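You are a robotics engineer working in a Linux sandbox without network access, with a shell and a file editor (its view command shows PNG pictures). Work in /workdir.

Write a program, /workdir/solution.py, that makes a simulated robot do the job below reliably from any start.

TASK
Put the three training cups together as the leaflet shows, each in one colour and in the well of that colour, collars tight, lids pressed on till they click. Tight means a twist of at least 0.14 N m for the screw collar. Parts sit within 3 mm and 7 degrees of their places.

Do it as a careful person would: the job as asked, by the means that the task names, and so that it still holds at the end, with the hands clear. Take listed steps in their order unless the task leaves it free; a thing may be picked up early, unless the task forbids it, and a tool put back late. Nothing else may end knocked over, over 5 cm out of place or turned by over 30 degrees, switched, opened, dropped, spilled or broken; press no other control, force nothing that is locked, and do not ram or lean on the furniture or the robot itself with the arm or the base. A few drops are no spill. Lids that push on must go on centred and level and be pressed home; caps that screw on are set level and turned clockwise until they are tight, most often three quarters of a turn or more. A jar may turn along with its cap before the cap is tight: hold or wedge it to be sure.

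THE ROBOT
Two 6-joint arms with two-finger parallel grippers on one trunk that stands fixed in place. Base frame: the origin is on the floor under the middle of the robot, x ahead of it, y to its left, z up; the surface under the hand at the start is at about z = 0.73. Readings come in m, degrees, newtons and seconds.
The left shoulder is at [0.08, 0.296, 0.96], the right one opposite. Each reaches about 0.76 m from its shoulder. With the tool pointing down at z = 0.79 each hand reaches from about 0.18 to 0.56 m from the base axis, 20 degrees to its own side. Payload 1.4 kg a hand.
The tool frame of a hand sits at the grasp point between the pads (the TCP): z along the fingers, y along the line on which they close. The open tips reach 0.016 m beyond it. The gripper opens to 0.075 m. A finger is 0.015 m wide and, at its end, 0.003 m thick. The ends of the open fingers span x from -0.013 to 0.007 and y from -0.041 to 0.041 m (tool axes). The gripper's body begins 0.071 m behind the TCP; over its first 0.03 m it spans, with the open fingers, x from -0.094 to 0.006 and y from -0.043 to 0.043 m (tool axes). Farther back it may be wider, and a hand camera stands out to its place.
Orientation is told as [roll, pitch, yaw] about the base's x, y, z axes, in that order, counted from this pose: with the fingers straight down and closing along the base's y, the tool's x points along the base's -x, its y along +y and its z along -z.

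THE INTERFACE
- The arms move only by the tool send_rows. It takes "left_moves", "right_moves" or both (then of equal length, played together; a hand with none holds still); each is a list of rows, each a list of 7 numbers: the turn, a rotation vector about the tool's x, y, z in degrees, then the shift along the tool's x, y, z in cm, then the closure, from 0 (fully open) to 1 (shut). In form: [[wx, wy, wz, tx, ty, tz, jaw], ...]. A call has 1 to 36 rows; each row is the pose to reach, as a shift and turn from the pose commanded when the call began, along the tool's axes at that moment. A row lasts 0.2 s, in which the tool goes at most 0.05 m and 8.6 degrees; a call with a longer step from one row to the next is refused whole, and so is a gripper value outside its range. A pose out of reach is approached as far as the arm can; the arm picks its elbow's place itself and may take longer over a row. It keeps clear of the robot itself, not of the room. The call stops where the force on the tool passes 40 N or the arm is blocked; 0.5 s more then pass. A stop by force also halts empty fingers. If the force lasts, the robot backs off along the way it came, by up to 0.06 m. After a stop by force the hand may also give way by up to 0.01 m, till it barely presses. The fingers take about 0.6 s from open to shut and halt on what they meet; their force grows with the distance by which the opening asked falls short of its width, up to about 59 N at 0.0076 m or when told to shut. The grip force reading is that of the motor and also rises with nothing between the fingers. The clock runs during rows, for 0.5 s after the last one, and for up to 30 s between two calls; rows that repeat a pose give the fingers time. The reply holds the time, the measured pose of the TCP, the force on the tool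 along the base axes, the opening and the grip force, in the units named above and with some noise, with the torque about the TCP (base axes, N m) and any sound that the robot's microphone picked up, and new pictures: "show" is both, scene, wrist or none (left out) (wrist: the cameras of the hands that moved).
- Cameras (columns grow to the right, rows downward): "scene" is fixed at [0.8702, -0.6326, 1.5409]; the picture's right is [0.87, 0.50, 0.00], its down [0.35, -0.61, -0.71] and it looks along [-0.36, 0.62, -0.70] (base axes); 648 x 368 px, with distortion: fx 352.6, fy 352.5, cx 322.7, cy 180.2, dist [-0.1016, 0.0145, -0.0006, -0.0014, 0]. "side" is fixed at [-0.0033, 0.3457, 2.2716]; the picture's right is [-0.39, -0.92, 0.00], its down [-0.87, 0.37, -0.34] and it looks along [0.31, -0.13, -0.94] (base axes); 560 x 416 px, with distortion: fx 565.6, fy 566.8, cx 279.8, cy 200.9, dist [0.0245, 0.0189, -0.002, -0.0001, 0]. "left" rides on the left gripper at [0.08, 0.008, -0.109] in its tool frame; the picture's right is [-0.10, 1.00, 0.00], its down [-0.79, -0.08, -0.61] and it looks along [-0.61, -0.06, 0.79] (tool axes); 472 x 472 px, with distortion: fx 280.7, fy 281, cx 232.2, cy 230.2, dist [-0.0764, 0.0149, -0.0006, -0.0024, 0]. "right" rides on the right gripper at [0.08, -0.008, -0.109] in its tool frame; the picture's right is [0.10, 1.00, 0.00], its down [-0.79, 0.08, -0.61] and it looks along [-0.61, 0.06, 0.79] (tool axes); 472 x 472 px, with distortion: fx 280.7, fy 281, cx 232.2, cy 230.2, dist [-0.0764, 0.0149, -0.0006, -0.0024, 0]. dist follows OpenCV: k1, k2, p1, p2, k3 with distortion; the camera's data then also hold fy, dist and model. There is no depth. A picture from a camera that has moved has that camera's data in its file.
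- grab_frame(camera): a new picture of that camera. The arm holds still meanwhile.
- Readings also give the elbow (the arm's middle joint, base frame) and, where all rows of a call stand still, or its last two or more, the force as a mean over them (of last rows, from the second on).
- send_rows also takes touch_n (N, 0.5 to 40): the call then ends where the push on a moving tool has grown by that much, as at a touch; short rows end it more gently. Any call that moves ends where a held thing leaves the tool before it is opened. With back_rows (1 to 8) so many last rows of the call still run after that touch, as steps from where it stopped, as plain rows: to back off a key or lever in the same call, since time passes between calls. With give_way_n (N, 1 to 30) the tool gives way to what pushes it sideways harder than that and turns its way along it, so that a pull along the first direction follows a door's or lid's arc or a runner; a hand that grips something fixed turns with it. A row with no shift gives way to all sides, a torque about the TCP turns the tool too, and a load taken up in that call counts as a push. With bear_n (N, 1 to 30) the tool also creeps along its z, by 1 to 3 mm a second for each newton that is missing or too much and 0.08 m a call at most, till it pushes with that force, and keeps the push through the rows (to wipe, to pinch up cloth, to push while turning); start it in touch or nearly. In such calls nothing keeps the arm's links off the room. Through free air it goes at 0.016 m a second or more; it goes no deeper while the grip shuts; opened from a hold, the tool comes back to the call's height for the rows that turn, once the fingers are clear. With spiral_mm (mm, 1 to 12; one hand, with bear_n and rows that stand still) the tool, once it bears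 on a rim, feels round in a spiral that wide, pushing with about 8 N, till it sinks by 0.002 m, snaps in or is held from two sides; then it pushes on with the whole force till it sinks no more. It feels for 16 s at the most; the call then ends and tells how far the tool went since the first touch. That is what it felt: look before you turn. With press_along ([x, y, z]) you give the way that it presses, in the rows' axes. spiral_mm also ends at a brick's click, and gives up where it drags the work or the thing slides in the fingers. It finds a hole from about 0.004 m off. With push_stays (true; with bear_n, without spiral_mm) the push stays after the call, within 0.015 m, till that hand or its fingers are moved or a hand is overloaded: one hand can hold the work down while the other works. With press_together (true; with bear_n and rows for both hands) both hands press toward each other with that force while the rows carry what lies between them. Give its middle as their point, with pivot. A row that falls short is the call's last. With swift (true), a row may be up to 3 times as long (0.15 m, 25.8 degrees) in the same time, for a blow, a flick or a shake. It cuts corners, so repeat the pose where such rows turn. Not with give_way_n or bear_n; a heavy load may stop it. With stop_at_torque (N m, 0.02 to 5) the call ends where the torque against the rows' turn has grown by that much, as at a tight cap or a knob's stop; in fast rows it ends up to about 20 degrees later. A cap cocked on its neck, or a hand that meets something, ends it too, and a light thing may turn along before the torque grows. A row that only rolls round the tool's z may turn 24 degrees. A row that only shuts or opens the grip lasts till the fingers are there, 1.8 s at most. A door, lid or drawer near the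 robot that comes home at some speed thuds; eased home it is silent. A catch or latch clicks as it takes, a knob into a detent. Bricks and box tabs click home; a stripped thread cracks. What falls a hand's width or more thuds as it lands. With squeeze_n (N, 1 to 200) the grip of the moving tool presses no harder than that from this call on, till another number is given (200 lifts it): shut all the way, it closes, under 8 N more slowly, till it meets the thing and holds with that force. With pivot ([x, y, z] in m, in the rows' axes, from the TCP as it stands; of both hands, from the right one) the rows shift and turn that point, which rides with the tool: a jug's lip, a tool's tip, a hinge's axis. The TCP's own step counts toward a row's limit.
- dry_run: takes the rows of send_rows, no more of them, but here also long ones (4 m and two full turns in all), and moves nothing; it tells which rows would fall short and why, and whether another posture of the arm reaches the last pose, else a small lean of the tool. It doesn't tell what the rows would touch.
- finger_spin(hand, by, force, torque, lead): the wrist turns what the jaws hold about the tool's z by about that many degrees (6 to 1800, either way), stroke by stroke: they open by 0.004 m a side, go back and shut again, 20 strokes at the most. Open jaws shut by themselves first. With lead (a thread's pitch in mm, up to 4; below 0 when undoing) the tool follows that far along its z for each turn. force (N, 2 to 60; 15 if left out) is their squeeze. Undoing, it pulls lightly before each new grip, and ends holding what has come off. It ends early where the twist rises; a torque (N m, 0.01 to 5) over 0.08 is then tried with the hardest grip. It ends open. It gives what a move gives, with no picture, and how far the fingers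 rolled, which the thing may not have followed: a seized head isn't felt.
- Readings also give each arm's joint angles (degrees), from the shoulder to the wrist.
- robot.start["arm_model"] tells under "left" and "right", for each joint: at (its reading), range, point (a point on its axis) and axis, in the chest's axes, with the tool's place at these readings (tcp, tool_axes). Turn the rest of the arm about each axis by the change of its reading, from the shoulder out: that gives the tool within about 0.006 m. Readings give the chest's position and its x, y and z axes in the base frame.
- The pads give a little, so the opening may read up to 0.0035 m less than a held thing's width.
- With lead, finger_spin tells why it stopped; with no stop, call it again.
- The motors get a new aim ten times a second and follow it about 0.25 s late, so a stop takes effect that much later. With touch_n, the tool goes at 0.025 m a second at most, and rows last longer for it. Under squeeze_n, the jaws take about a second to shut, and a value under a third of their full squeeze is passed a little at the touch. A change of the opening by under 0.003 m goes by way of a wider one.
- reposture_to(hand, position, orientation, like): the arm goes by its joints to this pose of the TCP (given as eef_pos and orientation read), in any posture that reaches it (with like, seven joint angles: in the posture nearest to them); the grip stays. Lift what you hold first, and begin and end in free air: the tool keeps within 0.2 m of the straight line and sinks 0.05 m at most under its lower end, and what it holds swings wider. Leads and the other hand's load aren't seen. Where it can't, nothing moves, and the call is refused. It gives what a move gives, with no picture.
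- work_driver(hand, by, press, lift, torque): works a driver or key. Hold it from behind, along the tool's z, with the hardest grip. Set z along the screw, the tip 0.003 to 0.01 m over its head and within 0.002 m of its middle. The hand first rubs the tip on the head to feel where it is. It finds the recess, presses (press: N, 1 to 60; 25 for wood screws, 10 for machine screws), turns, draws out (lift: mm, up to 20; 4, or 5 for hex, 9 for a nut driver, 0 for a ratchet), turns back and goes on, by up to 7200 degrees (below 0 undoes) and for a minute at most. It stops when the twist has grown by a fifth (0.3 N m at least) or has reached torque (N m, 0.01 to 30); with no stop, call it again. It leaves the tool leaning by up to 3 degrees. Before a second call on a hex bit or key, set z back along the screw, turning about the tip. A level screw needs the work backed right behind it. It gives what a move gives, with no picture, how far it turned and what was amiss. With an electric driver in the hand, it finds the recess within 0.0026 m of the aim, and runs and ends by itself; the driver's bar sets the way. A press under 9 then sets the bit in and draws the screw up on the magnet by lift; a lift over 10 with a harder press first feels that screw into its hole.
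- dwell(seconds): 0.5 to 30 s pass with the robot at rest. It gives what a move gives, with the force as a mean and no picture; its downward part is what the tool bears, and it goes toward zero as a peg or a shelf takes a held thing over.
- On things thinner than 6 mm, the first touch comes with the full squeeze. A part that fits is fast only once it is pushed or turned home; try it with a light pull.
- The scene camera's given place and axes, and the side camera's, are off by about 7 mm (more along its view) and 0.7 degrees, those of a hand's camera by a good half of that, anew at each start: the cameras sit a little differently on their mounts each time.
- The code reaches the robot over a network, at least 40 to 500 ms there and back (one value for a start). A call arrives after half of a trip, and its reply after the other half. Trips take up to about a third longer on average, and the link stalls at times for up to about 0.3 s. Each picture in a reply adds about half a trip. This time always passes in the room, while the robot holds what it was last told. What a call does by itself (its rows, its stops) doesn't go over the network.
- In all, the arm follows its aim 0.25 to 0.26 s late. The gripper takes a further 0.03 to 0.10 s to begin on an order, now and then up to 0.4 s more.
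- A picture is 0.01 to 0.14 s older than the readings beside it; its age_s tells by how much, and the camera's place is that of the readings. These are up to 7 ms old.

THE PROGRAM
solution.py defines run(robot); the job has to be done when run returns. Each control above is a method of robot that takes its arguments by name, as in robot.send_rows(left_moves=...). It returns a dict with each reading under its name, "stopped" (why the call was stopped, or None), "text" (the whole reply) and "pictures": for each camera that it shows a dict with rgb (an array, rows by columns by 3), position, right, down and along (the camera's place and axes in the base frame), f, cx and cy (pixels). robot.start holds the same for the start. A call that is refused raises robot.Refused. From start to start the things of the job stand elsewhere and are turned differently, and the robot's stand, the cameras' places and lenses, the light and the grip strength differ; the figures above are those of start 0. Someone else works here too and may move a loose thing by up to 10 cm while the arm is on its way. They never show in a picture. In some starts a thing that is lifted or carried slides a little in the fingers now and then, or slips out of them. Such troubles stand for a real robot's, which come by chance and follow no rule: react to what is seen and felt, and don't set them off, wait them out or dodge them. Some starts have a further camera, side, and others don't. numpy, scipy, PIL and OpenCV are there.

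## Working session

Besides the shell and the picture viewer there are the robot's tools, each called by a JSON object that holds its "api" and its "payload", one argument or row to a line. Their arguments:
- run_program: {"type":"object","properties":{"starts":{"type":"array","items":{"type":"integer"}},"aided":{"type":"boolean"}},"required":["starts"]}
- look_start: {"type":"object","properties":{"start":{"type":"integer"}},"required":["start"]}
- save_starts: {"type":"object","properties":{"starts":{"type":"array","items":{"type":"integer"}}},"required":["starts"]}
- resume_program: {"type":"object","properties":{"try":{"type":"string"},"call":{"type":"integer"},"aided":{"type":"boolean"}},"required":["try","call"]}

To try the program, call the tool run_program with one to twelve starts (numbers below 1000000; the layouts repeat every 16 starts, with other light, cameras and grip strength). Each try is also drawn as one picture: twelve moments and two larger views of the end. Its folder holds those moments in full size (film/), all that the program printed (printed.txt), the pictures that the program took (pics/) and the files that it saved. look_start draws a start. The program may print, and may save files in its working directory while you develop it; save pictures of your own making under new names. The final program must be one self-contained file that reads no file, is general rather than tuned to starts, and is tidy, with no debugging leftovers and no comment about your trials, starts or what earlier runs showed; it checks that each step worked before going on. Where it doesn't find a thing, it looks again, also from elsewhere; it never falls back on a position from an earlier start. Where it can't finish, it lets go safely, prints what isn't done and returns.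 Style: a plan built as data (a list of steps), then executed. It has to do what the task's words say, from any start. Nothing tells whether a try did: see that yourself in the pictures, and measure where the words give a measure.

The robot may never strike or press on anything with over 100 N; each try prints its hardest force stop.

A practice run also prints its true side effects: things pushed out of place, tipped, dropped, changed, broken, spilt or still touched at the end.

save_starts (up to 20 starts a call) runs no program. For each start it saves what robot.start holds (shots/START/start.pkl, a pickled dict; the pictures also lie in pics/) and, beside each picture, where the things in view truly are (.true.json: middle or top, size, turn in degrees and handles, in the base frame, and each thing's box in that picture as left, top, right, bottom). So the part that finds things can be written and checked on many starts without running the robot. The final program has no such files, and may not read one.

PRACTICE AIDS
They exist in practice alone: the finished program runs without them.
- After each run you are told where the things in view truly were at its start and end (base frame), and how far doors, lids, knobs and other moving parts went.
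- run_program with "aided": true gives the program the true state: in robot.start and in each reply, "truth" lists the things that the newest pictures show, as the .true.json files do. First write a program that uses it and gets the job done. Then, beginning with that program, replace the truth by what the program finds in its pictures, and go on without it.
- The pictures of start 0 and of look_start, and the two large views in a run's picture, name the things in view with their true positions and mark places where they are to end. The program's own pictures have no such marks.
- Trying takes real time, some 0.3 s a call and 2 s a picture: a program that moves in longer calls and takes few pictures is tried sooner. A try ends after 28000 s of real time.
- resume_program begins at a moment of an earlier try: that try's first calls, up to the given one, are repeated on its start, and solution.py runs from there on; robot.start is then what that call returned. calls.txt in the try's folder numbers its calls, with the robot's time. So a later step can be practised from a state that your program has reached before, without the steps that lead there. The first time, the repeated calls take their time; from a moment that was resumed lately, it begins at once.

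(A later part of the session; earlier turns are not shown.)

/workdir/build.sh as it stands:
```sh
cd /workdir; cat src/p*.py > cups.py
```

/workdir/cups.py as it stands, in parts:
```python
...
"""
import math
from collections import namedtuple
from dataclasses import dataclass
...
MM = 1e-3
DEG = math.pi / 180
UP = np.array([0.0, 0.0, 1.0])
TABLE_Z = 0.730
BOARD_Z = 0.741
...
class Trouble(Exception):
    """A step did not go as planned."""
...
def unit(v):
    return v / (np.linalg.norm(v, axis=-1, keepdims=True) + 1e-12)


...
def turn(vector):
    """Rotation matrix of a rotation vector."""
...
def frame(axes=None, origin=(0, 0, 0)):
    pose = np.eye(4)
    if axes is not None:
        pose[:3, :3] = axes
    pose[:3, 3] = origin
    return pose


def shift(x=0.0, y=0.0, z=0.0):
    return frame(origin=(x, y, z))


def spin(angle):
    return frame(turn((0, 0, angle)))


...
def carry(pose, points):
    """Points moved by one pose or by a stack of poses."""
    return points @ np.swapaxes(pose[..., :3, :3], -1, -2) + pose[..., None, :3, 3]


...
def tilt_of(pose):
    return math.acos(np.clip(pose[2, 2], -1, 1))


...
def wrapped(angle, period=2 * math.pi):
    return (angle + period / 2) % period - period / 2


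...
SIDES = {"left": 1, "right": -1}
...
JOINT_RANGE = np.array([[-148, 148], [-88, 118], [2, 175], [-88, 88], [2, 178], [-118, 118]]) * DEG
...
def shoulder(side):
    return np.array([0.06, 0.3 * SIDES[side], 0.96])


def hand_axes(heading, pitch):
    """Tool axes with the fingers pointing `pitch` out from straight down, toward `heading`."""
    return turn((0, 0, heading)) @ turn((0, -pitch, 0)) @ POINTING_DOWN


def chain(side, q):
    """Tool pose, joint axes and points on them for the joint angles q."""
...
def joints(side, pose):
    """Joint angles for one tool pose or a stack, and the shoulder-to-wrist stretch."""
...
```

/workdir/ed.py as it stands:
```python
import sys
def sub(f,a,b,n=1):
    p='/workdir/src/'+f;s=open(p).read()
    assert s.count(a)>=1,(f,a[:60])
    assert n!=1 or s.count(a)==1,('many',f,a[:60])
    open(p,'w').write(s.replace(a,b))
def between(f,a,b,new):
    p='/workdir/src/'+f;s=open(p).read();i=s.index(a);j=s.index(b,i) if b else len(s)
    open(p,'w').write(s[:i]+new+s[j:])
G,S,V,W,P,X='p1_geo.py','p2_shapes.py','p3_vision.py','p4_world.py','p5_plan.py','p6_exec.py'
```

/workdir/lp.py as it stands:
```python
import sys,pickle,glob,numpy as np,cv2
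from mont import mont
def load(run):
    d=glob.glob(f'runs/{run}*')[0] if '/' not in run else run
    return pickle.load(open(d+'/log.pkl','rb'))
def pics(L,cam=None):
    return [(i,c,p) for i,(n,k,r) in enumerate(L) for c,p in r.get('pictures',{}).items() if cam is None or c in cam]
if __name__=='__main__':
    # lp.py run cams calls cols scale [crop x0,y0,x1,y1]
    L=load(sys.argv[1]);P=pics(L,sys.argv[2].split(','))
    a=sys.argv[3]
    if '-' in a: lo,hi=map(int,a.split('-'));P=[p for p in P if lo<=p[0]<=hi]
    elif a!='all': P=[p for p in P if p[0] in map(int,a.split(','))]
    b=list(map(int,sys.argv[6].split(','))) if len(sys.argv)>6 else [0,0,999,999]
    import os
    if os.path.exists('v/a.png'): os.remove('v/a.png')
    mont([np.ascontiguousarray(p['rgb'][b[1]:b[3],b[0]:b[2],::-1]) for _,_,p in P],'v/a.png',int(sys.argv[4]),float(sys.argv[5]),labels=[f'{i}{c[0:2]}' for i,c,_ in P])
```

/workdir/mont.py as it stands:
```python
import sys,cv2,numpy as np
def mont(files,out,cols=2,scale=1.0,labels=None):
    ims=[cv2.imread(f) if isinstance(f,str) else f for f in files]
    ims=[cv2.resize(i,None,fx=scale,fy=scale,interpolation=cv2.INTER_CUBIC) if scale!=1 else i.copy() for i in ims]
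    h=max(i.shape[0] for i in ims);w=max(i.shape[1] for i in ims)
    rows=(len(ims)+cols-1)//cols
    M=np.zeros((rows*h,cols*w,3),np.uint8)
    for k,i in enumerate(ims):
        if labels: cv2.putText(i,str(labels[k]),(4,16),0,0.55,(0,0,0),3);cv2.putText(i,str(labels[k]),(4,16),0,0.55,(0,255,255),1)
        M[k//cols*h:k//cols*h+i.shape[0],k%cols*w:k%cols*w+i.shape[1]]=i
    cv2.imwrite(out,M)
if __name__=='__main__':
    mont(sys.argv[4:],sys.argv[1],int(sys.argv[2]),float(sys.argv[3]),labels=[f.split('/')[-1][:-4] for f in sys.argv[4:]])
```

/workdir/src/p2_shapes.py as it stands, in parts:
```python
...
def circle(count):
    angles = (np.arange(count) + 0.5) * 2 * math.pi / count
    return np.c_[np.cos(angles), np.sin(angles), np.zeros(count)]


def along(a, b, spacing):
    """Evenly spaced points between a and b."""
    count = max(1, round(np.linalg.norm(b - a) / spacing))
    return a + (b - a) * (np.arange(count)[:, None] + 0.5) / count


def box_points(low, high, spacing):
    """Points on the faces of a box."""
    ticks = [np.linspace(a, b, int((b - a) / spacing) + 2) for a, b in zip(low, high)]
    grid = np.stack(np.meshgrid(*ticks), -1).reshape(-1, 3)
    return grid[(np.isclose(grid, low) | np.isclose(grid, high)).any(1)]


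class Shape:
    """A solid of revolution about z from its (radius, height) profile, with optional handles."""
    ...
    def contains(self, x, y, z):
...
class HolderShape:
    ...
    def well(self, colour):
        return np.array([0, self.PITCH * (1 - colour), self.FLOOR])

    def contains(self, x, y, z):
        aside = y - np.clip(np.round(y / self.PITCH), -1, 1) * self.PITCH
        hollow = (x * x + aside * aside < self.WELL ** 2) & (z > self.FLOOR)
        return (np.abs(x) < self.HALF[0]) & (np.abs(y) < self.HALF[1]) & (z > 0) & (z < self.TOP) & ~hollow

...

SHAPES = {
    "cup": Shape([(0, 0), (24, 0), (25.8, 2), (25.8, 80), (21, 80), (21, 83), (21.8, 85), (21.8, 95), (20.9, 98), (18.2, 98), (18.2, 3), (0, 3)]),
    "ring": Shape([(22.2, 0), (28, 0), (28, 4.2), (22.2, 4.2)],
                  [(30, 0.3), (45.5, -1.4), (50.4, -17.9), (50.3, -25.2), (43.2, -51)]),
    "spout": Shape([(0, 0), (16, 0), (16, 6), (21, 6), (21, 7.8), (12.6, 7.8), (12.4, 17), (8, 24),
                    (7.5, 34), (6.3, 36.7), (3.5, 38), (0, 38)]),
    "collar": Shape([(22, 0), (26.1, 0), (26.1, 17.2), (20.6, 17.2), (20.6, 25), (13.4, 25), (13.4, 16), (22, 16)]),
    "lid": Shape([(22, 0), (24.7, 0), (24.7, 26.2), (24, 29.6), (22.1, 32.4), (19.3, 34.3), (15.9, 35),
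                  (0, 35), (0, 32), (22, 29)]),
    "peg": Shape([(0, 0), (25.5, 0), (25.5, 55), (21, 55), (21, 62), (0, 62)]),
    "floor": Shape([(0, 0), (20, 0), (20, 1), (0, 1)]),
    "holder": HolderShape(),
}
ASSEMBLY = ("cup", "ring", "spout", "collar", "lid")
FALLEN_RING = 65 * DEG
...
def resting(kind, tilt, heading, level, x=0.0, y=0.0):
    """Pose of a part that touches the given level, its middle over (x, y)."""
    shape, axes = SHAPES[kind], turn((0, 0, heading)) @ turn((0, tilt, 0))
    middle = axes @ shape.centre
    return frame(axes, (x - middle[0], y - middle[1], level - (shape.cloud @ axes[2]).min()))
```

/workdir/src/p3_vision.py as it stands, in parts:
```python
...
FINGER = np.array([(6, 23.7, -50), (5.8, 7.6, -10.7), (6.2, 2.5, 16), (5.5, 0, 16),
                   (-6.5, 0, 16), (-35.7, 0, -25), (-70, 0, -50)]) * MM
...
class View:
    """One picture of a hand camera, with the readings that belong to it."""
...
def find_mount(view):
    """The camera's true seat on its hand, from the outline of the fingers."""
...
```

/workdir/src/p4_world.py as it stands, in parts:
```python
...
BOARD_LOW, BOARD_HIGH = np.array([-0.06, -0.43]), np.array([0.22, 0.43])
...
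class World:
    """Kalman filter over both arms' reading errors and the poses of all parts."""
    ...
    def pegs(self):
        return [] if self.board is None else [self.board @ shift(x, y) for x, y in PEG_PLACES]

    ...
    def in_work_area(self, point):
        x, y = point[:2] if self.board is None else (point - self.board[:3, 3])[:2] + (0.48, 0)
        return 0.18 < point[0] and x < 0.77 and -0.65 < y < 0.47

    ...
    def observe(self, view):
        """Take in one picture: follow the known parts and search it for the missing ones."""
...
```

```bash
cd /workdir; python3 - <<'E'
from ed import *
between(S,'SHAPES = {','    "peg":','''SHAPES = {
    "cup": Shape([(0, 0), (24, 0), (25.9, 2.5), (25.9, 80.1), (21.1, 80), (21.1, 83), (21.7, 85), (21.7, 95.3),
                  (20.8, 97.8), (18.3, 97.8), (18.3, 3), (0, 3)]),
    "ring": Shape([(22.2, 0), (28, 0), (28, 4.1), (22.2, 4.1)],
                  [(30, 0.2), (45.5, -1.4), (50.4, -17.9), (50.3, -25.2), (43.5, -51)]),
    "spout": Shape([(0, 0), (16, 0), (16, 6.3), (21, 6.3), (21, 7.4), (12.7, 7.4), (12.6, 17.4), (8, 24),
                    (7.4, 34.4), (6.4, 36.5), (3.5, 38), (0, 38)]),
    "collar": Shape([(22, 0), (26.2, 0), (26.3, 17.2), (20.7, 17.2), (20.6, 25.2), (13.5, 25.1),
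                     (13.4, 16), (22, 16)]),
    "lid": Shape([(22, 0), (24.9, 0), (24.9, 26.2), (24, 29.7), (22.2, 32.4), (19.3, 34.4), (15.9, 35),
                  (0, 35), (0, 32), (22, 29)]),
''')
sub(G,"import math\n","import functools\nimport math\n")
E
cat > src/p5_plan.py <<'E'

# ---------------------------------------------------------------- planning

FULL_OPENING = 75 * MM
MAX_STRETCH = 0.509
STANDOFF = 0.05

# Where a part may be pinched: a point on a cylinder's axis, that axis, the cylinder's width,
# how far beyond the TCP the pads meet it, the spare opening on the way in, and a cost.
Pinch = namedtuple("Pinch", "centre axis width pad spare cost")
PINCHES = {
    "cup": [Pinch((0, 0, 64), UP, 52, 4, 23, 0)],
    "ring": [Pinch((0, 0, 2), UP, 56, 6, 19, 0)]
            + [Pinch((0, side * y, z), (0, side * lean, 1), 8, 8, 16, 1.5)
               for side in (1, -1) for y, z, lean in ((50.3, -21.5, 0), (47.6, -35.5, 0.26))],
    "spout": [Pinch((0, 0, 32), UP, 15.5, 9, 26, 0)],
    "collar": [Pinch((0, 0, 13), UP, 52.5, 9, 22, 0), Pinch((0, 0, 15.5), UP, 52.5, 9, 14, 0.6)],
    "lid": [Pinch((0, 0, 16), UP, 50, 9, 25, 0), Pinch((0, 0, 21), UP, 50, 9, 16, 0.5)],
}
Grasp = namedtuple("Grasp", "pose width opening")
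Grasps = namedtuple("Grasps", "poses widths openings keys costs")


def finger_points(opening, spacing, margin=0.0):
    """Points on the inner and outer faces of both fingers, in the tool's frame."""
    rows, z = [], 16 * MM + margin
    while z > -0.055:
        back = np.interp(z, FINGER[[6, 5, 4], 2], FINGER[[6, 5, 4], 0]) - margin
        thickness = np.interp(z, FINGER[:3, 2], FINGER[:3, 1])
        step = spacing * (1 if z > -0.01 else 2.5)
        for x in np.linspace(back, 6 * MM + margin, int((6 * MM - back) / step) + 2):
            rows += [(x, sign * (opening / 2 + y), z) for sign in (1, -1) for y in (0, thickness)]
        z -= step
    return np.array(rows)


@functools.cache
def hand_points(opening):
    """Points on the fingers, the gripper's body, its camera and the wrist."""
    return np.concatenate([finger_points(opening, 6 * MM),
                           box_points((-0.094, -0.045, -0.101), (0.006, 0.045, -0.066), 0.025),
                           box_points((0.069, -0.02, -0.12), (0.091, 0.02, -0.098), 0.02),
                           along(np.array([0.01, 0, -0.11]), np.array([0.07, 0, -0.11]), 0.015),
                           *(0.035 * circle(8) + (-0.044, 0, z) for z in (-0.13, -0.17, -0.2))])


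@functools.cache
def grasps(kind):
    """All pinches of a kind of part, from all sides. Those of one key differ only by the part's symmetry."""
    rows, shape = [], SHAPES[kind]
    for number, pinch in enumerate(PINCHES[kind]):
        seat = frame(turn((-math.atan2(pinch.axis[1], pinch.axis[2]), 0, 0)), np.array(pinch.centre) * MM)
        width, opening = pinch.width * MM, (pinch.width + pinch.spare) * MM
        fingers = np.concatenate([finger_points(gap, 3 * MM, MM) for gap in (width + 4 * MM, opening)])
        for pitch in range(-175, 181, 5):
            for heading in range(0, 360, 15):
                pose = seat @ frame(hand_axes(heading * DEG, pitch * DEG)) @ shift(1.5 * MM, 0, -pinch.pad * MM)
                key, cost = (number, pitch), pinch.cost + min(((pitch - 20) / 40) ** 2, 2)
                if kind == "ring":
                    if abs(pitch) > 135 or shape.contains(*carry(pose, fingers).T).any():
                        continue
                    key = ((number + 1) % 2 + (number > 0), pitch, (heading + 180 * (number > 2)) % (360 if number else 180))
                    cost += 0 if number else (wrapped(heading - 90, 180) / 90) ** 2 * 0
                rows.append((pose, width, opening, key, cost))
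    poses, widths, openings, keys, costs = zip(*rows)
    return Grasps(*map(np.array, (poses, widths, openings)), np.unique(keys, axis=0, return_inverse=True)[1],
                  np.array(costs))


def posture_cost(side, poses):
    """How awkward the tool poses are for the arm; infinite out of its range."""
    q, stretch = joints(side, poses)
    room = np.minimum(q - JOINT_RANGE[:, 0], JOINT_RANGE[:, 1] - q)
    cost = (np.maximum(stretch - 0.47, 0) / 0.035) ** 2 + ((q[..., 4] - math.pi / 2) / 1.2) ** 2 + (q[..., 5] / 2.2) ** 2
    cost = cost + (np.maximum(1 - room.min(-1) / (20 * DEG), 0)) ** 2
    return np.where((stretch < MAX_STRETCH) & (room.min(-1) > 6 * DEG), cost, np.inf)


class Planner:
    """Collision checks and choices of grasps, places and routes for the world as it stands."""
    FAR = 0.03

    def __init__(self, world, *ignored):
        self.world = world
        clouds = [carry(part.pose, part.shape.cloud) for part in world.loose() if part not in ignored]
        clouds += [carry(pose, SHAPES["peg"].cloud) for pose in world.pegs()]
        self.tree = cKDTree(np.concatenate([np.zeros((1, 3)), *clouds]), balanced_tree=False, compact_nodes=False)
        self.boxes = [((-2, -2, 0), (2, 2, TABLE_Z)), ((-0.3, -0.45, 0), (0.15, 0.45, 0.89))]
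        if world.board is not None:
            x, y = world.board[:2, 3]
            self.boxes += [((*BOARD_LOW + (x, y), 0), (*BOARD_HIGH + (x, y), BOARD_Z)),
                           ((x + 0.285, y - 0.25, 0), (2, y + 0.7, 0.81)),
                           ((0, y + 0.475, 0), (x + 0.11, 2, 0.80))]

    def gaps(self, points):
        """Distance of each point from the furniture, and from the parts."""
        fixed = np.full(points.shape[:-1], self.FAR)
        for low, high in self.boxes:
            near = points[..., 2] < high[2] + self.FAR
            outside = np.maximum(np.maximum(low - points[near], points[near] - high), 0)
            fixed[near] = np.minimum(fixed[near], np.linalg.norm(outside, axis=-1))
        return fixed, np.minimum(self.tree.query(points, distance_upper_bound=self.FAR)[0], self.FAR)

    def clearance(self, poses, points):
        return np.minimum(*self.gaps(carry(poses, points))).min(-1)

    def hold_cost(self, side, poses, opening, rise):
        """Cost of having the hand at each pose, coming along its fingers and leaving `rise` upward."""
        backed = poses @ shift(z=-STANDOFF)
        cost = posture_cost(side, poses) + 0.2 * (posture_cost(side, backed) + posture_cost(side, shift(z=rise) @ poses))
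        points = hand_points(round(opening, 3))
        tips = np.where(points[:, 2] > 0, 6 * MM, 0)
        for stops, stride in ((poses, 11), (poses, 1), (poses @ shift(z=-STANDOFF / 2), 2), (backed, 2)):
            live = np.flatnonzero(np.isfinite(cost))
            fixed, loose = self.gaps(carry(stops[live], points[::stride]))
            room = np.minimum(fixed + tips[::stride], loose + tips[::stride] / 2).min(-1, initial=1)
            blocked = (np.minimum(fixed, loose).min(-1, initial=1) < 1.5 * MM) | (room < 5 * MM)
            cost[live] += np.where(blocked, np.inf, (stride == 1) * 4 * np.maximum(1 - room / 0.016, 0) ** 2)
        return cost

    def grasp_costs(self, side, kind, pose, rise, letting_go=False):
        """Cost of each grasp of a part at the pose."""
        options = grasps(kind)
        openings = options.widths + 10 * MM if letting_go else options.openings
        cost = options.costs / 2
        for opening in np.unique(openings):
            some = openings == opening
            cost[some] += self.hold_cost(side, pose @ options.poses[some], opening, rise)
        return cost

    def key_costs(self, kind, pose, rise, letting_go=False):
        """For each arm (rows) and grasp key (columns), the least cost."""
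        keys = grasps(kind).keys
        table = np.full((len(SIDES), keys.max() + 1), np.inf)
        for row, side in zip(table, SIDES):
            np.minimum.at(row, keys, self.grasp_costs(side, kind, pose, rise, letting_go))
        return table

    def free_spots(self, radius):
        """Level places with room for a part, the handiest first."""
        spots = []
        for x in np.arange(0.27, 0.6, 0.02):
            for y in np.arange(-0.45, 0.46, 0.03):
                ground = self.world.ground(np.array([x, y, 0]), radius + 5 * MM)
                if ground and self.world.in_work_area(np.array([x, y, 0])):
                    room = min(self.tree.query((x, y, ground + 0.015))[0] - radius, 0.06)
                    if room > 0.02:
                        spots.append((abs(x - 0.36) / 0.15 + abs(y) / 0.5 - room / 0.03, np.array([x, y, ground])))
        chosen = []
        for _, spot in sorted(spots, key=lambda entry: entry[0]):
            if len(chosen) < 4 and all(np.linalg.norm(spot - other) > 0.11 for other in chosen):
                chosen.append(spot)
        return chosen

    def rests(self, kind):
        """(pose, cost) of the ways to put a part down between two grasps."""
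        lies = {"ring": [(FALLEN_RING, 12, 0)], "cup": [(0, 1, 0), (90 * DEG, 8, 1)]}.get(
            kind, [(0, 1, 0), (20 * DEG, 6, 1.5)])
        return [(resting(kind, tilt, 2 * math.pi * i / count, spot[2], *spot[:2]), cost)
                for spot in self.free_spots(0.06 if kind in ("ring", "cup") else 0.03)
                for tilt, count, cost in lies for i in range(count)]

    def transfer(self, part, goals, rise):
        """First move of the cheapest way to one of the (pose, cost) goals: arm, grasp, place, is it a goal."""
        kind = part.kind
        start = self.key_costs(kind, part.pose, 0.02)
        places = [(pose, cost, self.key_costs(kind, pose, rise, True)) for pose, cost in goals]
        if min((start + table).min() + cost for _, cost, table in places) > 6:
            rests = [(pose, cost + 4, self.key_costs(kind, pose, 0.03)) for pose, cost in self.rests(kind)]
            for _ in range(3):
                onward = np.min([table + cost for _, cost, table in places], 0)
                places[len(goals):] = [(pose, cost + (table + onward).min(), table) for pose, cost, table in rests]
        totals = np.array([start + table + cost for _, cost, table in places])
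        if not np.isfinite(totals.min()):
            raise Trouble(f"no way to take the {part} from where it lies")
        place, arm, key = np.unravel_index(totals.argmin(), totals.shape)
        side, options = list(SIDES)[arm], grasps(kind)
        best = np.where(options.keys == key, self.grasp_costs(side, kind, part.pose, 0.02), np.inf).argmin()
        grasp = Grasp(options.poses[best], options.widths[best], options.openings[best])
        return side, grasp, places[place][0], place < len(goals), totals.min()

    def route(self, side, start, goal, points):
        """Joint waypoints from one tool pose to another: as low as will clear everything."""
        ends = [min(self.clearance(pose, points) - 2 * MM, 0.02) for pose in (start, goal)]
        best = None
        for level in [0, *np.arange(max(start[2, 3], goal[2, 3]) + 0.01, 1.08, 0.025)]:
            corners = [start, *(raised(side, pose, level) for pose in (start, goal) if level), goal]
            waypoints = [joints(side, pose)[0] for pose in corners]
            poses = np.array([chain(side, q)[0] for a, b in zip(waypoints, waypoints[1:])
                              for q in along(a, b, 2.5 * DEG)])
            need = np.min([np.minimum(end + 0.15 * np.linalg.norm(poses[:, :3, 3] - pose[:3, 3], axis=1), 0.02)
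                           for end, pose in zip(ends, (start, goal))], 0)
            spare = (self.clearance(poses, points) - need).min()
            if best is None or spare > best[0] + MM:
                best = spare, waypoints[1:]
            if spare >= 0:
                break
        return best[1]


def raised(side, pose, level):
    """The pose lifted to a level, and drawn in toward the shoulder as far as that takes."""
    pose = shift(z=max(level - pose[2, 3], 0)) @ pose
    inward = unit((shoulder(side) - pose[:3, 3]) * (1, 1, 0))
    for _ in range(30):
        if joints(side, pose)[1] < MAX_STRETCH:
            break
        pose = shift(*0.004 * inward) @ pose
    return pose


def vantage(side, point, distance, swing=0.0):
    """A tool pose that shows the point in the clear part of the hand's picture, or None."""
    bearing = math.atan2(*(point - shoulder(side))[1::-1]) + swing
    for pitch in np.arange(10, 56, 5) * DEG:
        pose = frame(hand_axes(bearing, pitch), point) @ shift(0.28 * distance - 0.08, 0, 0.109 - 0.96 * distance)
        if posture_cost(side, pose) < 1.5:
            return pose
    return None

E
cat > s9.py <<'E'
from s1 import *
def survey(s):
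    f=f'lab/w{s}.pk'
    import os
    if os.path.exists(f): return pickle.load(open(f,'rb'))
    L=load('018_start'+s);w=World()
    R=[(i,r,h) for i,(n,k,r) in enumerate(L[:16]) for h in SIDES if h in r.get('pictures',{})]
    for h in SIDES: w.mounts[h],q=find_mount(View(L[0][2],h))
    for i,r,h in R[2:]+R[:2]: w.observe(View(r,h))
    pickle.dump(w,open(f,'wb'));return w
SEAT={'cup':0,'ring':.080,'spout':.092,'collar':.091,'lid':.1095}
def desc(side,M):
    q,d=joints(side,M);return f'{side[0]} q{np.round(q[3:]/DEG).astype(int)} d{d:.3f} lean{math.acos(-M[2,2])/DEG:.0f}'
def beta(g): return round(math.atan2(-g[2,0],-g[2,2])/DEG)
if __name__=='__main__':
  t0=time.time();print({k:len(grasps(k).keys) for k in ASSEMBLY},len(hand_points(.07)),time.time()-t0)
  for s in sys.argv[1].split(','):
    w=survey(s);print('==',s)
    for p in w.parts[1:]:
        if p.pose is None: continue
        c=(p.index-1)%3;seat=w.well(c)@shift(z=SEAT[p.kind])
        goals=[(seat@spin(a*DEG),0 if a==90 else 4) for a in range(0,180,15)] if p.kind=='ring' else [(seat,0)]
        for n in range(4):
            t0=time.time()
            try: side,g,place,done,cost=Planner(w,p).transfer(p,goals,.05)
            except Trouble as e: print('  FAIL',e,np.round(p.pose[:3,3],3),round(tilt_of(p.pose)/DEG));break
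            if cost>4 or n: print('  ',p,np.round(p.pose[:3,3],3),'t%.0f'%(tilt_of(p.pose)/DEG),desc(side,p.pose@g.pose),'b',beta(g.pose),'w%.0f'%(g.width*1000),'c%.1f'%cost,'goal' if done else np.round(place[:3,3],2),'%.1fs'%(time.time()-t0))
            p.pose=place if done or p.kind in('ring','cup') else shift(*place[:2,3],w.ground(place[:3,3]))
            if done: p.pose=seat@spin(math.pi/2);break
E
sh build.sh; export OMP_NUM_THREADS=1 OPENBLAS_NUM_THREADS=1; (python3 s9.py 17,20,21,23,24 >o1.txt 2>&1 & python3 s9.py 25,26,28,29,30 >o2.txt 2>&1; wait); cat o1.txt o2.txt
```

```text
{'cup': 1728, 'ring': 3310, 'spout': 1728, 'collar': 3456, 'lid': 3456} 300 2.4812026023864746
== 17
   yellow cup [0.375 0.346 0.758] t91 l q[44 90 -9] d0.338 lean15 b -105 w52 c8.9 [0.33 0.38 0.76] 3.2s
   yellow cup [0.33  0.379 0.756] t90 l q[ 34 126 -58] d0.305 lean40 b 50 w52 c1.4 goal 0.4s
   pink ring [ 0.66  -0.04   0.796] t0 r q[ 21 101  11] d0.496 lean45 b 45 w56 c5.0 goal 4.8s
== 20
  FAIL no way to take the pink ring from where it lies [0.694 0.088 0.758] 71
== 21
== 23
   pink ring [0.65  0.073 0.796] t0 l q[ 16  51 -34] d0.483 lean55 b 55 w56 c4.2 goal 5.7s
== 24
   teal cup [0.376 0.41  0.755] t92 l q[ 24  90 -30] d0.289 lean2 b -90 w52 c8.4 [ 0.29 -0.14  0.76] 4.3s
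   teal cup [ 0.29  -0.139  0.756] t90 r q[ 66 106 -30] d0.429 lean30 b 60 w52 c1.2 goal 0.4s
{'cup': 1728, 'ring': 3310, 'spout': 1728, 'collar': 3456, 'lid': 3456} 300 2.021103620529175
== 25
== 26
  FAIL no way to take the teal ring from where it lies [ 0.658 -0.046  0.767] 64
   pink ring [0.577 0.146 0.767] t65 l q[55 80 32] d0.499 lean15 b -60 w8 c12.1 goal 10.7s
   teal collar [ 0.566 -0.22   0.741] t0 r q[42 89 -3] d0.472 lean15 b 15 w52 c5.7 [ 0.35 -0.    0.73] 16.6s
   teal collar [ 0.35 -0.    0.73] t0 l q[31 90  1] d0.397 lean10 b 10 w52 c0.7 goal 1.7s
== 28
   teal ring [ 0.651 -0.14   0.796] t0 r q[ 39  44 -61] d0.495 lean50 b 50 w8 c4.1 goal 4.9s
  FAIL no way to take the spout from where it lies [ 0.691 -0.012  0.739] 28
== 29
  FAIL no way to take the pink ring from where it lies [0.567 0.085 0.767] 64
== 30
   teal ring [ 0.707 -0.013  0.79 ] t10 r q[  5  68 -27] d0.480 lean53 b 60 w8 c4.1 goal 4.5s
   pink ring [0.73  0.221 0.79 ] t7 l q[ 13  56 -33] d0.491 lean54 b 60 w8 c5.0 goal 4.4s
  FAIL no way to take the teal collar from where it lies [ 0.734 -0.123  0.741] 25
```

```bash
cd /workdir && ls && wc -l src/*.py && cat build.sh ed.py && cat src/p1_geo.py
```

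```text
G.pkl
arm_start0_left.pkl
arm_start0_right.pkl
arm_start10_left.pkl
arm_start10_right.pkl
arm_start13_left.pkl
arm_start13_right.pkl
arm_start3_left.pkl
arm_start3_right.pkl
build.sh
cams.pkl
cups.py
dev
dt_004_start0_left.pkl
dt_004_start0_right.pkl
dt_004_start10_left.pkl
dt_004_start10_right.pkl
dt_004_start13_left.pkl
dt_004_start13_right.pkl
dt_004_start3_left.pkl
dt_004_start3_right.pkl
ed.py
fing.pkl
kin0.py
lab
lp.py
mont.py
o1.txt
o2.txt
pics
pix.npy
runs
s1.py
s2.py
s3.py
s4.py
s5.py
s6.py
s7.py
s8.py
s9.py
shots
solution.py
sq.sh
src
start0
t1.py
t10.py
t11.py
t2.py
t3.py
t4.py
t5.py
t6.py
t7.py
t8.py
t9.py
tr.py
v
  211 src/p1_geo.py
  191 src/p2_shapes.py
  314 src/p3_vision.py
  324 src/p4_world.py
  220 src/p5_plan.py
 1260 total
cd /workdir; cat src/p*.py > cups.py
import sys
def sub(f,a,b,n=1):
    p='/workdir/src/'+f;s=open(p).read()
    assert s.count(a)>=1,(f,a[:60])
    assert n!=1 or s.count(a)==1,('many',f,a[:60])
    open(p,'w').write(s.replace(a,b))
def between(f,a,b,new):
    p='/workdir/src/'+f;s=open(p).read();i=s.index(a);j=s.index(b,i) if b else len(s)
    open(p,'w').write(s[:i]+new+s[j:])
G,S,V,W,P,X='p1_geo.py','p2_shapes.py','p3_vision.py','p4_world.py','p5_plan.py','p6_exec.py'
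"""Put three training cups together in their holder with a two-armed robot.

The hand cameras find the parts by fitting their outlines to picture edges. One
Kalman filter holds the parts' poses and the arms' reading errors. The job is a
list of steps; each is planned from the newest estimate, done, and checked.
"""
import functools
import math
from collections import namedtuple
from dataclasses import dataclass

import cv2
import numpy as np
from scipy import fft
from scipy.spatial import cKDTree
from scipy.spatial.transform import Rotation

MM = 1e-3
DEG = math.pi / 180
UP = np.array([0.0, 0.0, 1.0])

TABLE_Z = 0.730
BOARD_Z = 0.741
TEAL, YELLOW, PINK, WHITE = range(4)
COLOUR_NAMES = ("teal", "yellow", "pink", "white")


class Trouble(Exception):
    """A step did not go as planned."""


# ---------------------------------------------------------------- geometry

def unit(v):
    return v / (np.linalg.norm(v, axis=-1, keepdims=True) + 1e-12)


def cross(a, b):
    a, b = np.asarray(a, float), np.asarray(b, float)
    return a[..., [1, 2, 0]] * b[..., [2, 0, 1]] - a[..., [2, 0, 1]] * b[..., [1, 2, 0]]


def turn(vector):
    """Rotation matrix of a rotation vector."""
    x, y, z = (float(part) for part in vector)
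    angle = math.sqrt(x * x + y * y + z * z) + 1e-12
    a, b, c = math.sin(angle) / angle, 2 * (math.sin(angle / 2) / angle) ** 2, math.cos(angle)
    return np.array([[c + b * x * x, b * x * y - a * z, b * x * z + a * y],
                     [b * x * y + a * z, c + b * y * y, b * y * z - a * x],
                     [b * x * z - a * y, b * y * z + a * x, c + b * z * z]])


def turn_vector(matrix):
    (xx, xy, xz), (yx, yy, yz), (zx, zy, zz) = matrix.tolist()
    axis, cos = np.array([zy - yz, xz - zx, yx - xy]) / 2, (xx + yy + zz - 1) / 2
    if cos < -0.99:
        return Rotation.from_matrix(matrix).as_rotvec()
    sin = math.hypot(*axis) + 1e-12
    return axis * math.atan2(sin, cos) / sin


def frame(axes=None, origin=(0, 0, 0)):
    pose = np.eye(4)
    if axes is not None:
        pose[:3, :3] = axes
    pose[:3, 3] = origin
    return pose


def shift(x=0.0, y=0.0, z=0.0):
    return frame(origin=(x, y, z))


def spin(angle):
    return frame(turn((0, 0, angle)))


def inverse(pose):
    return frame(pose[:3, :3].T, -pose[:3, :3].T @ pose[:3, 3])


def carry(pose, points):
    """Points moved by one pose or by a stack of poses."""
    return points @ np.swapaxes(pose[..., :3, :3], -1, -2) + pose[..., None, :3, 3]


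def nudge(pose, step):
    """The pose shifted by step[:3] and turned about its own origin by step[3:]."""
    return frame(turn(step[3:]) @ pose[:3, :3], pose[:3, 3] + step[:3])


def offset(pose, base):
    """The step that nudges base onto pose."""
    return np.r_[pose[:3, 3] - base[:3, 3], turn_vector(pose[:3, :3] @ base[:3, :3].T)]


def lever(arm):
    """Matrix that turns a step about one point into the step about a point `arm` away."""
    matrix = np.eye(6)
    matrix[:3, 3:] = cross(arm, np.eye(3))
    return matrix


def tilt_of(pose):
    return math.acos(np.clip(pose[2, 2], -1, 1))


def heading_of(pose):
    """Direction of the pose's y axis seen from above, counted from the base's y."""
    return math.atan2(-pose[0, 1], pose[1, 1])


def wrapped(angle, period=2 * math.pi):
    return (angle + period / 2) % period - period / 2


def spread(across, height, tilt, heading):
    """Covariance of a pose from its standard deviations."""
    return np.diag(np.array([across, across, height, tilt, tilt, heading]) ** 2)


# ---------------------------------------------------------------- arm kinematics

SIDES = {"left": 1, "right": -1}
POINTING_DOWN = np.diag([-1.0, 1.0, -1.0])
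JOINT_RANGE = np.array([[-148, 148], [-88, 118], [2, 175], [-88, 88], [2, 178], [-118, 118]]) * DEG
UPPER_ARM, FOREARM, WRIST_LINK = 0.264, np.array([0.245, 0.0, 0.06]), 0.074
WRIST_TO_TCP = np.array([-0.044, 0.0, -0.1663])


def shoulder(side):
    return np.array([0.06, 0.3 * SIDES[side], 0.96])


def hand_axes(heading, pitch):
    """Tool axes with the fingers pointing `pitch` out from straight down, toward `heading`."""
    return turn((0, 0, heading)) @ turn((0, -pitch, 0)) @ POINTING_DOWN


def chain(side, q):
    """Tool pose, joint axes and points on them for the joint angles q."""
    sign = SIDES[side]
    links = (((0, 0, -sign), q[0], (0.02, 0, 0)),
             ((0, 1, 0), q[1], (0, 0, UPPER_ARM)),
             ((0, 1, 0), q[2] - math.pi / 2, FOREARM),
             ((0, 1, 0), q[3] - math.pi / 2, (0, 0, -WRIST_LINK)),
             ((sign, 0, 0), q[4] - math.pi / 2, (0, 0, 0)),
             ((0, 0, sign), q[5], WRIST_TO_TCP))
    rotation, point, axes, points = np.eye(3), shoulder(side), [], []
    for axis, angle, link in links:
        axes.append(rotation @ axis)
        points.append(point)
        rotation = rotation @ turn(np.multiply(axis, angle))
        point = point + rotation @ link
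    return frame(rotation @ POINTING_DOWN, point), np.array(axes), np.array(points)


def joints(side, pose):
    """Joint angles for one tool pose or a stack, and the shoulder-to-wrist stretch."""
    sign = SIDES[side]
    axes = pose[..., :3, :3] @ POINTING_DOWN
    wrist = pose[..., :3, 3] - axes @ WRIST_TO_TCP - shoulder(side)
    swing = np.arctan2(wrist[..., 1], wrist[..., 0])
    cos, sin = np.cos(swing)[..., None], np.sin(swing)[..., None]
    ahead = cos * axes[..., 0, :] + sin * axes[..., 1, :]
    aside = cos * axes[..., 1, :] - sin * axes[..., 0, :]
    pitch = np.arctan2(ahead[..., 2], axes[..., 2, 2])
    out = np.hypot(wrist[..., 0], wrist[..., 1]) - 0.02 + WRIST_LINK * np.sin(pitch)
    rise = wrist[..., 2] + WRIST_LINK * np.cos(pitch)
    stretch, fore = np.hypot(out, rise), np.linalg.norm(FOREARM)
    bend = np.arccos(np.clip((stretch ** 2 - UPPER_ARM ** 2 - fore ** 2) / (2 * UPPER_ARM * fore), -1, 1))
    lift = np.arctan2(out, rise) - np.arctan2(fore * np.sin(bend), UPPER_ARM + fore * np.cos(bend))
    elbow = bend + math.atan2(FOREARM[2], FOREARM[0])
    q = np.stack([-sign * swing, lift, elbow, pitch - lift - elbow + math.pi,
                  math.pi / 2 - sign * np.arcsin(np.clip(aside[..., 2], -1, 1)),
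                  sign * np.arctan2(aside[..., 0], aside[..., 1])], -1)
    return q, stretch


def jacobian(side, pose):
    """Step of the tool for each joint's turn (6 x 6), and the joints' points."""
    _, axes, points = chain(side, joints(side, pose)[0])
    return np.r_[cross(axes, pose[:3, 3] - points).T, axes.T], points


def tool_reading(reply, side):
    axes = Rotation.from_euler("xyz", reply[side + "_orientation"], degrees=True).as_matrix()
    return frame(axes @ POINTING_DOWN, reply[side + "_eef_pos"])


# The true tool pose is the reading nudged by error_basis @ errors. The errors are: the
# tool's seat (6), joint zeros (6), sag under gravity (4), the stand (6), and a small
# remainder (6) that is forgotten as the arm moves on.
ERROR_MEAN = np.r_[np.zeros(6), np.array([0, -0.6, 0.6, 1.5, 0.3, 0]) * DEG,
                   np.array([2.2, -2.4, 6.5, 6.3]) * DEG,
                   np.array([6, 0, -8]) * MM, np.array([0, -0.7, 0]) * DEG, np.zeros(6)]
ERROR_SIZE = np.r_[[3 * MM] * 3, [0.5 * DEG] * 3, np.array([0.5, 1, 1, 2.2, 2, 2.2]) * DEG,
                   np.array([1.5, 3, 3.5, 3.5]) * DEG,
                   [7 * MM] * 3, [0.5 * DEG] * 3, [0.6 * MM] * 3, [0.15 * DEG] * 3]
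ERROR_COUNT = len(ERROR_MEAN)


def error_basis(side, pose):
    columns, points = jacobian(side, pose)
    hand = pose[:3, 3] - 0.13 * pose[:3, 2]
    loads = ((1, (0.6 * points[2] + 0.5 * points[3] + 0.5 * hand) / 1.6),
             (2, (points[3] + hand) / 2), (3, hand), (4, hand))
    sag = [columns[:, j] * (cross(centre - points[j], -UP) @ columns[3:, j]) for j, centre in loads]
    return np.c_[np.kron(np.eye(2), pose[:3, :3]), columns, np.array(sag).T,
                 lever(pose[:3, 3] - points[0]), np.eye(6)]
```

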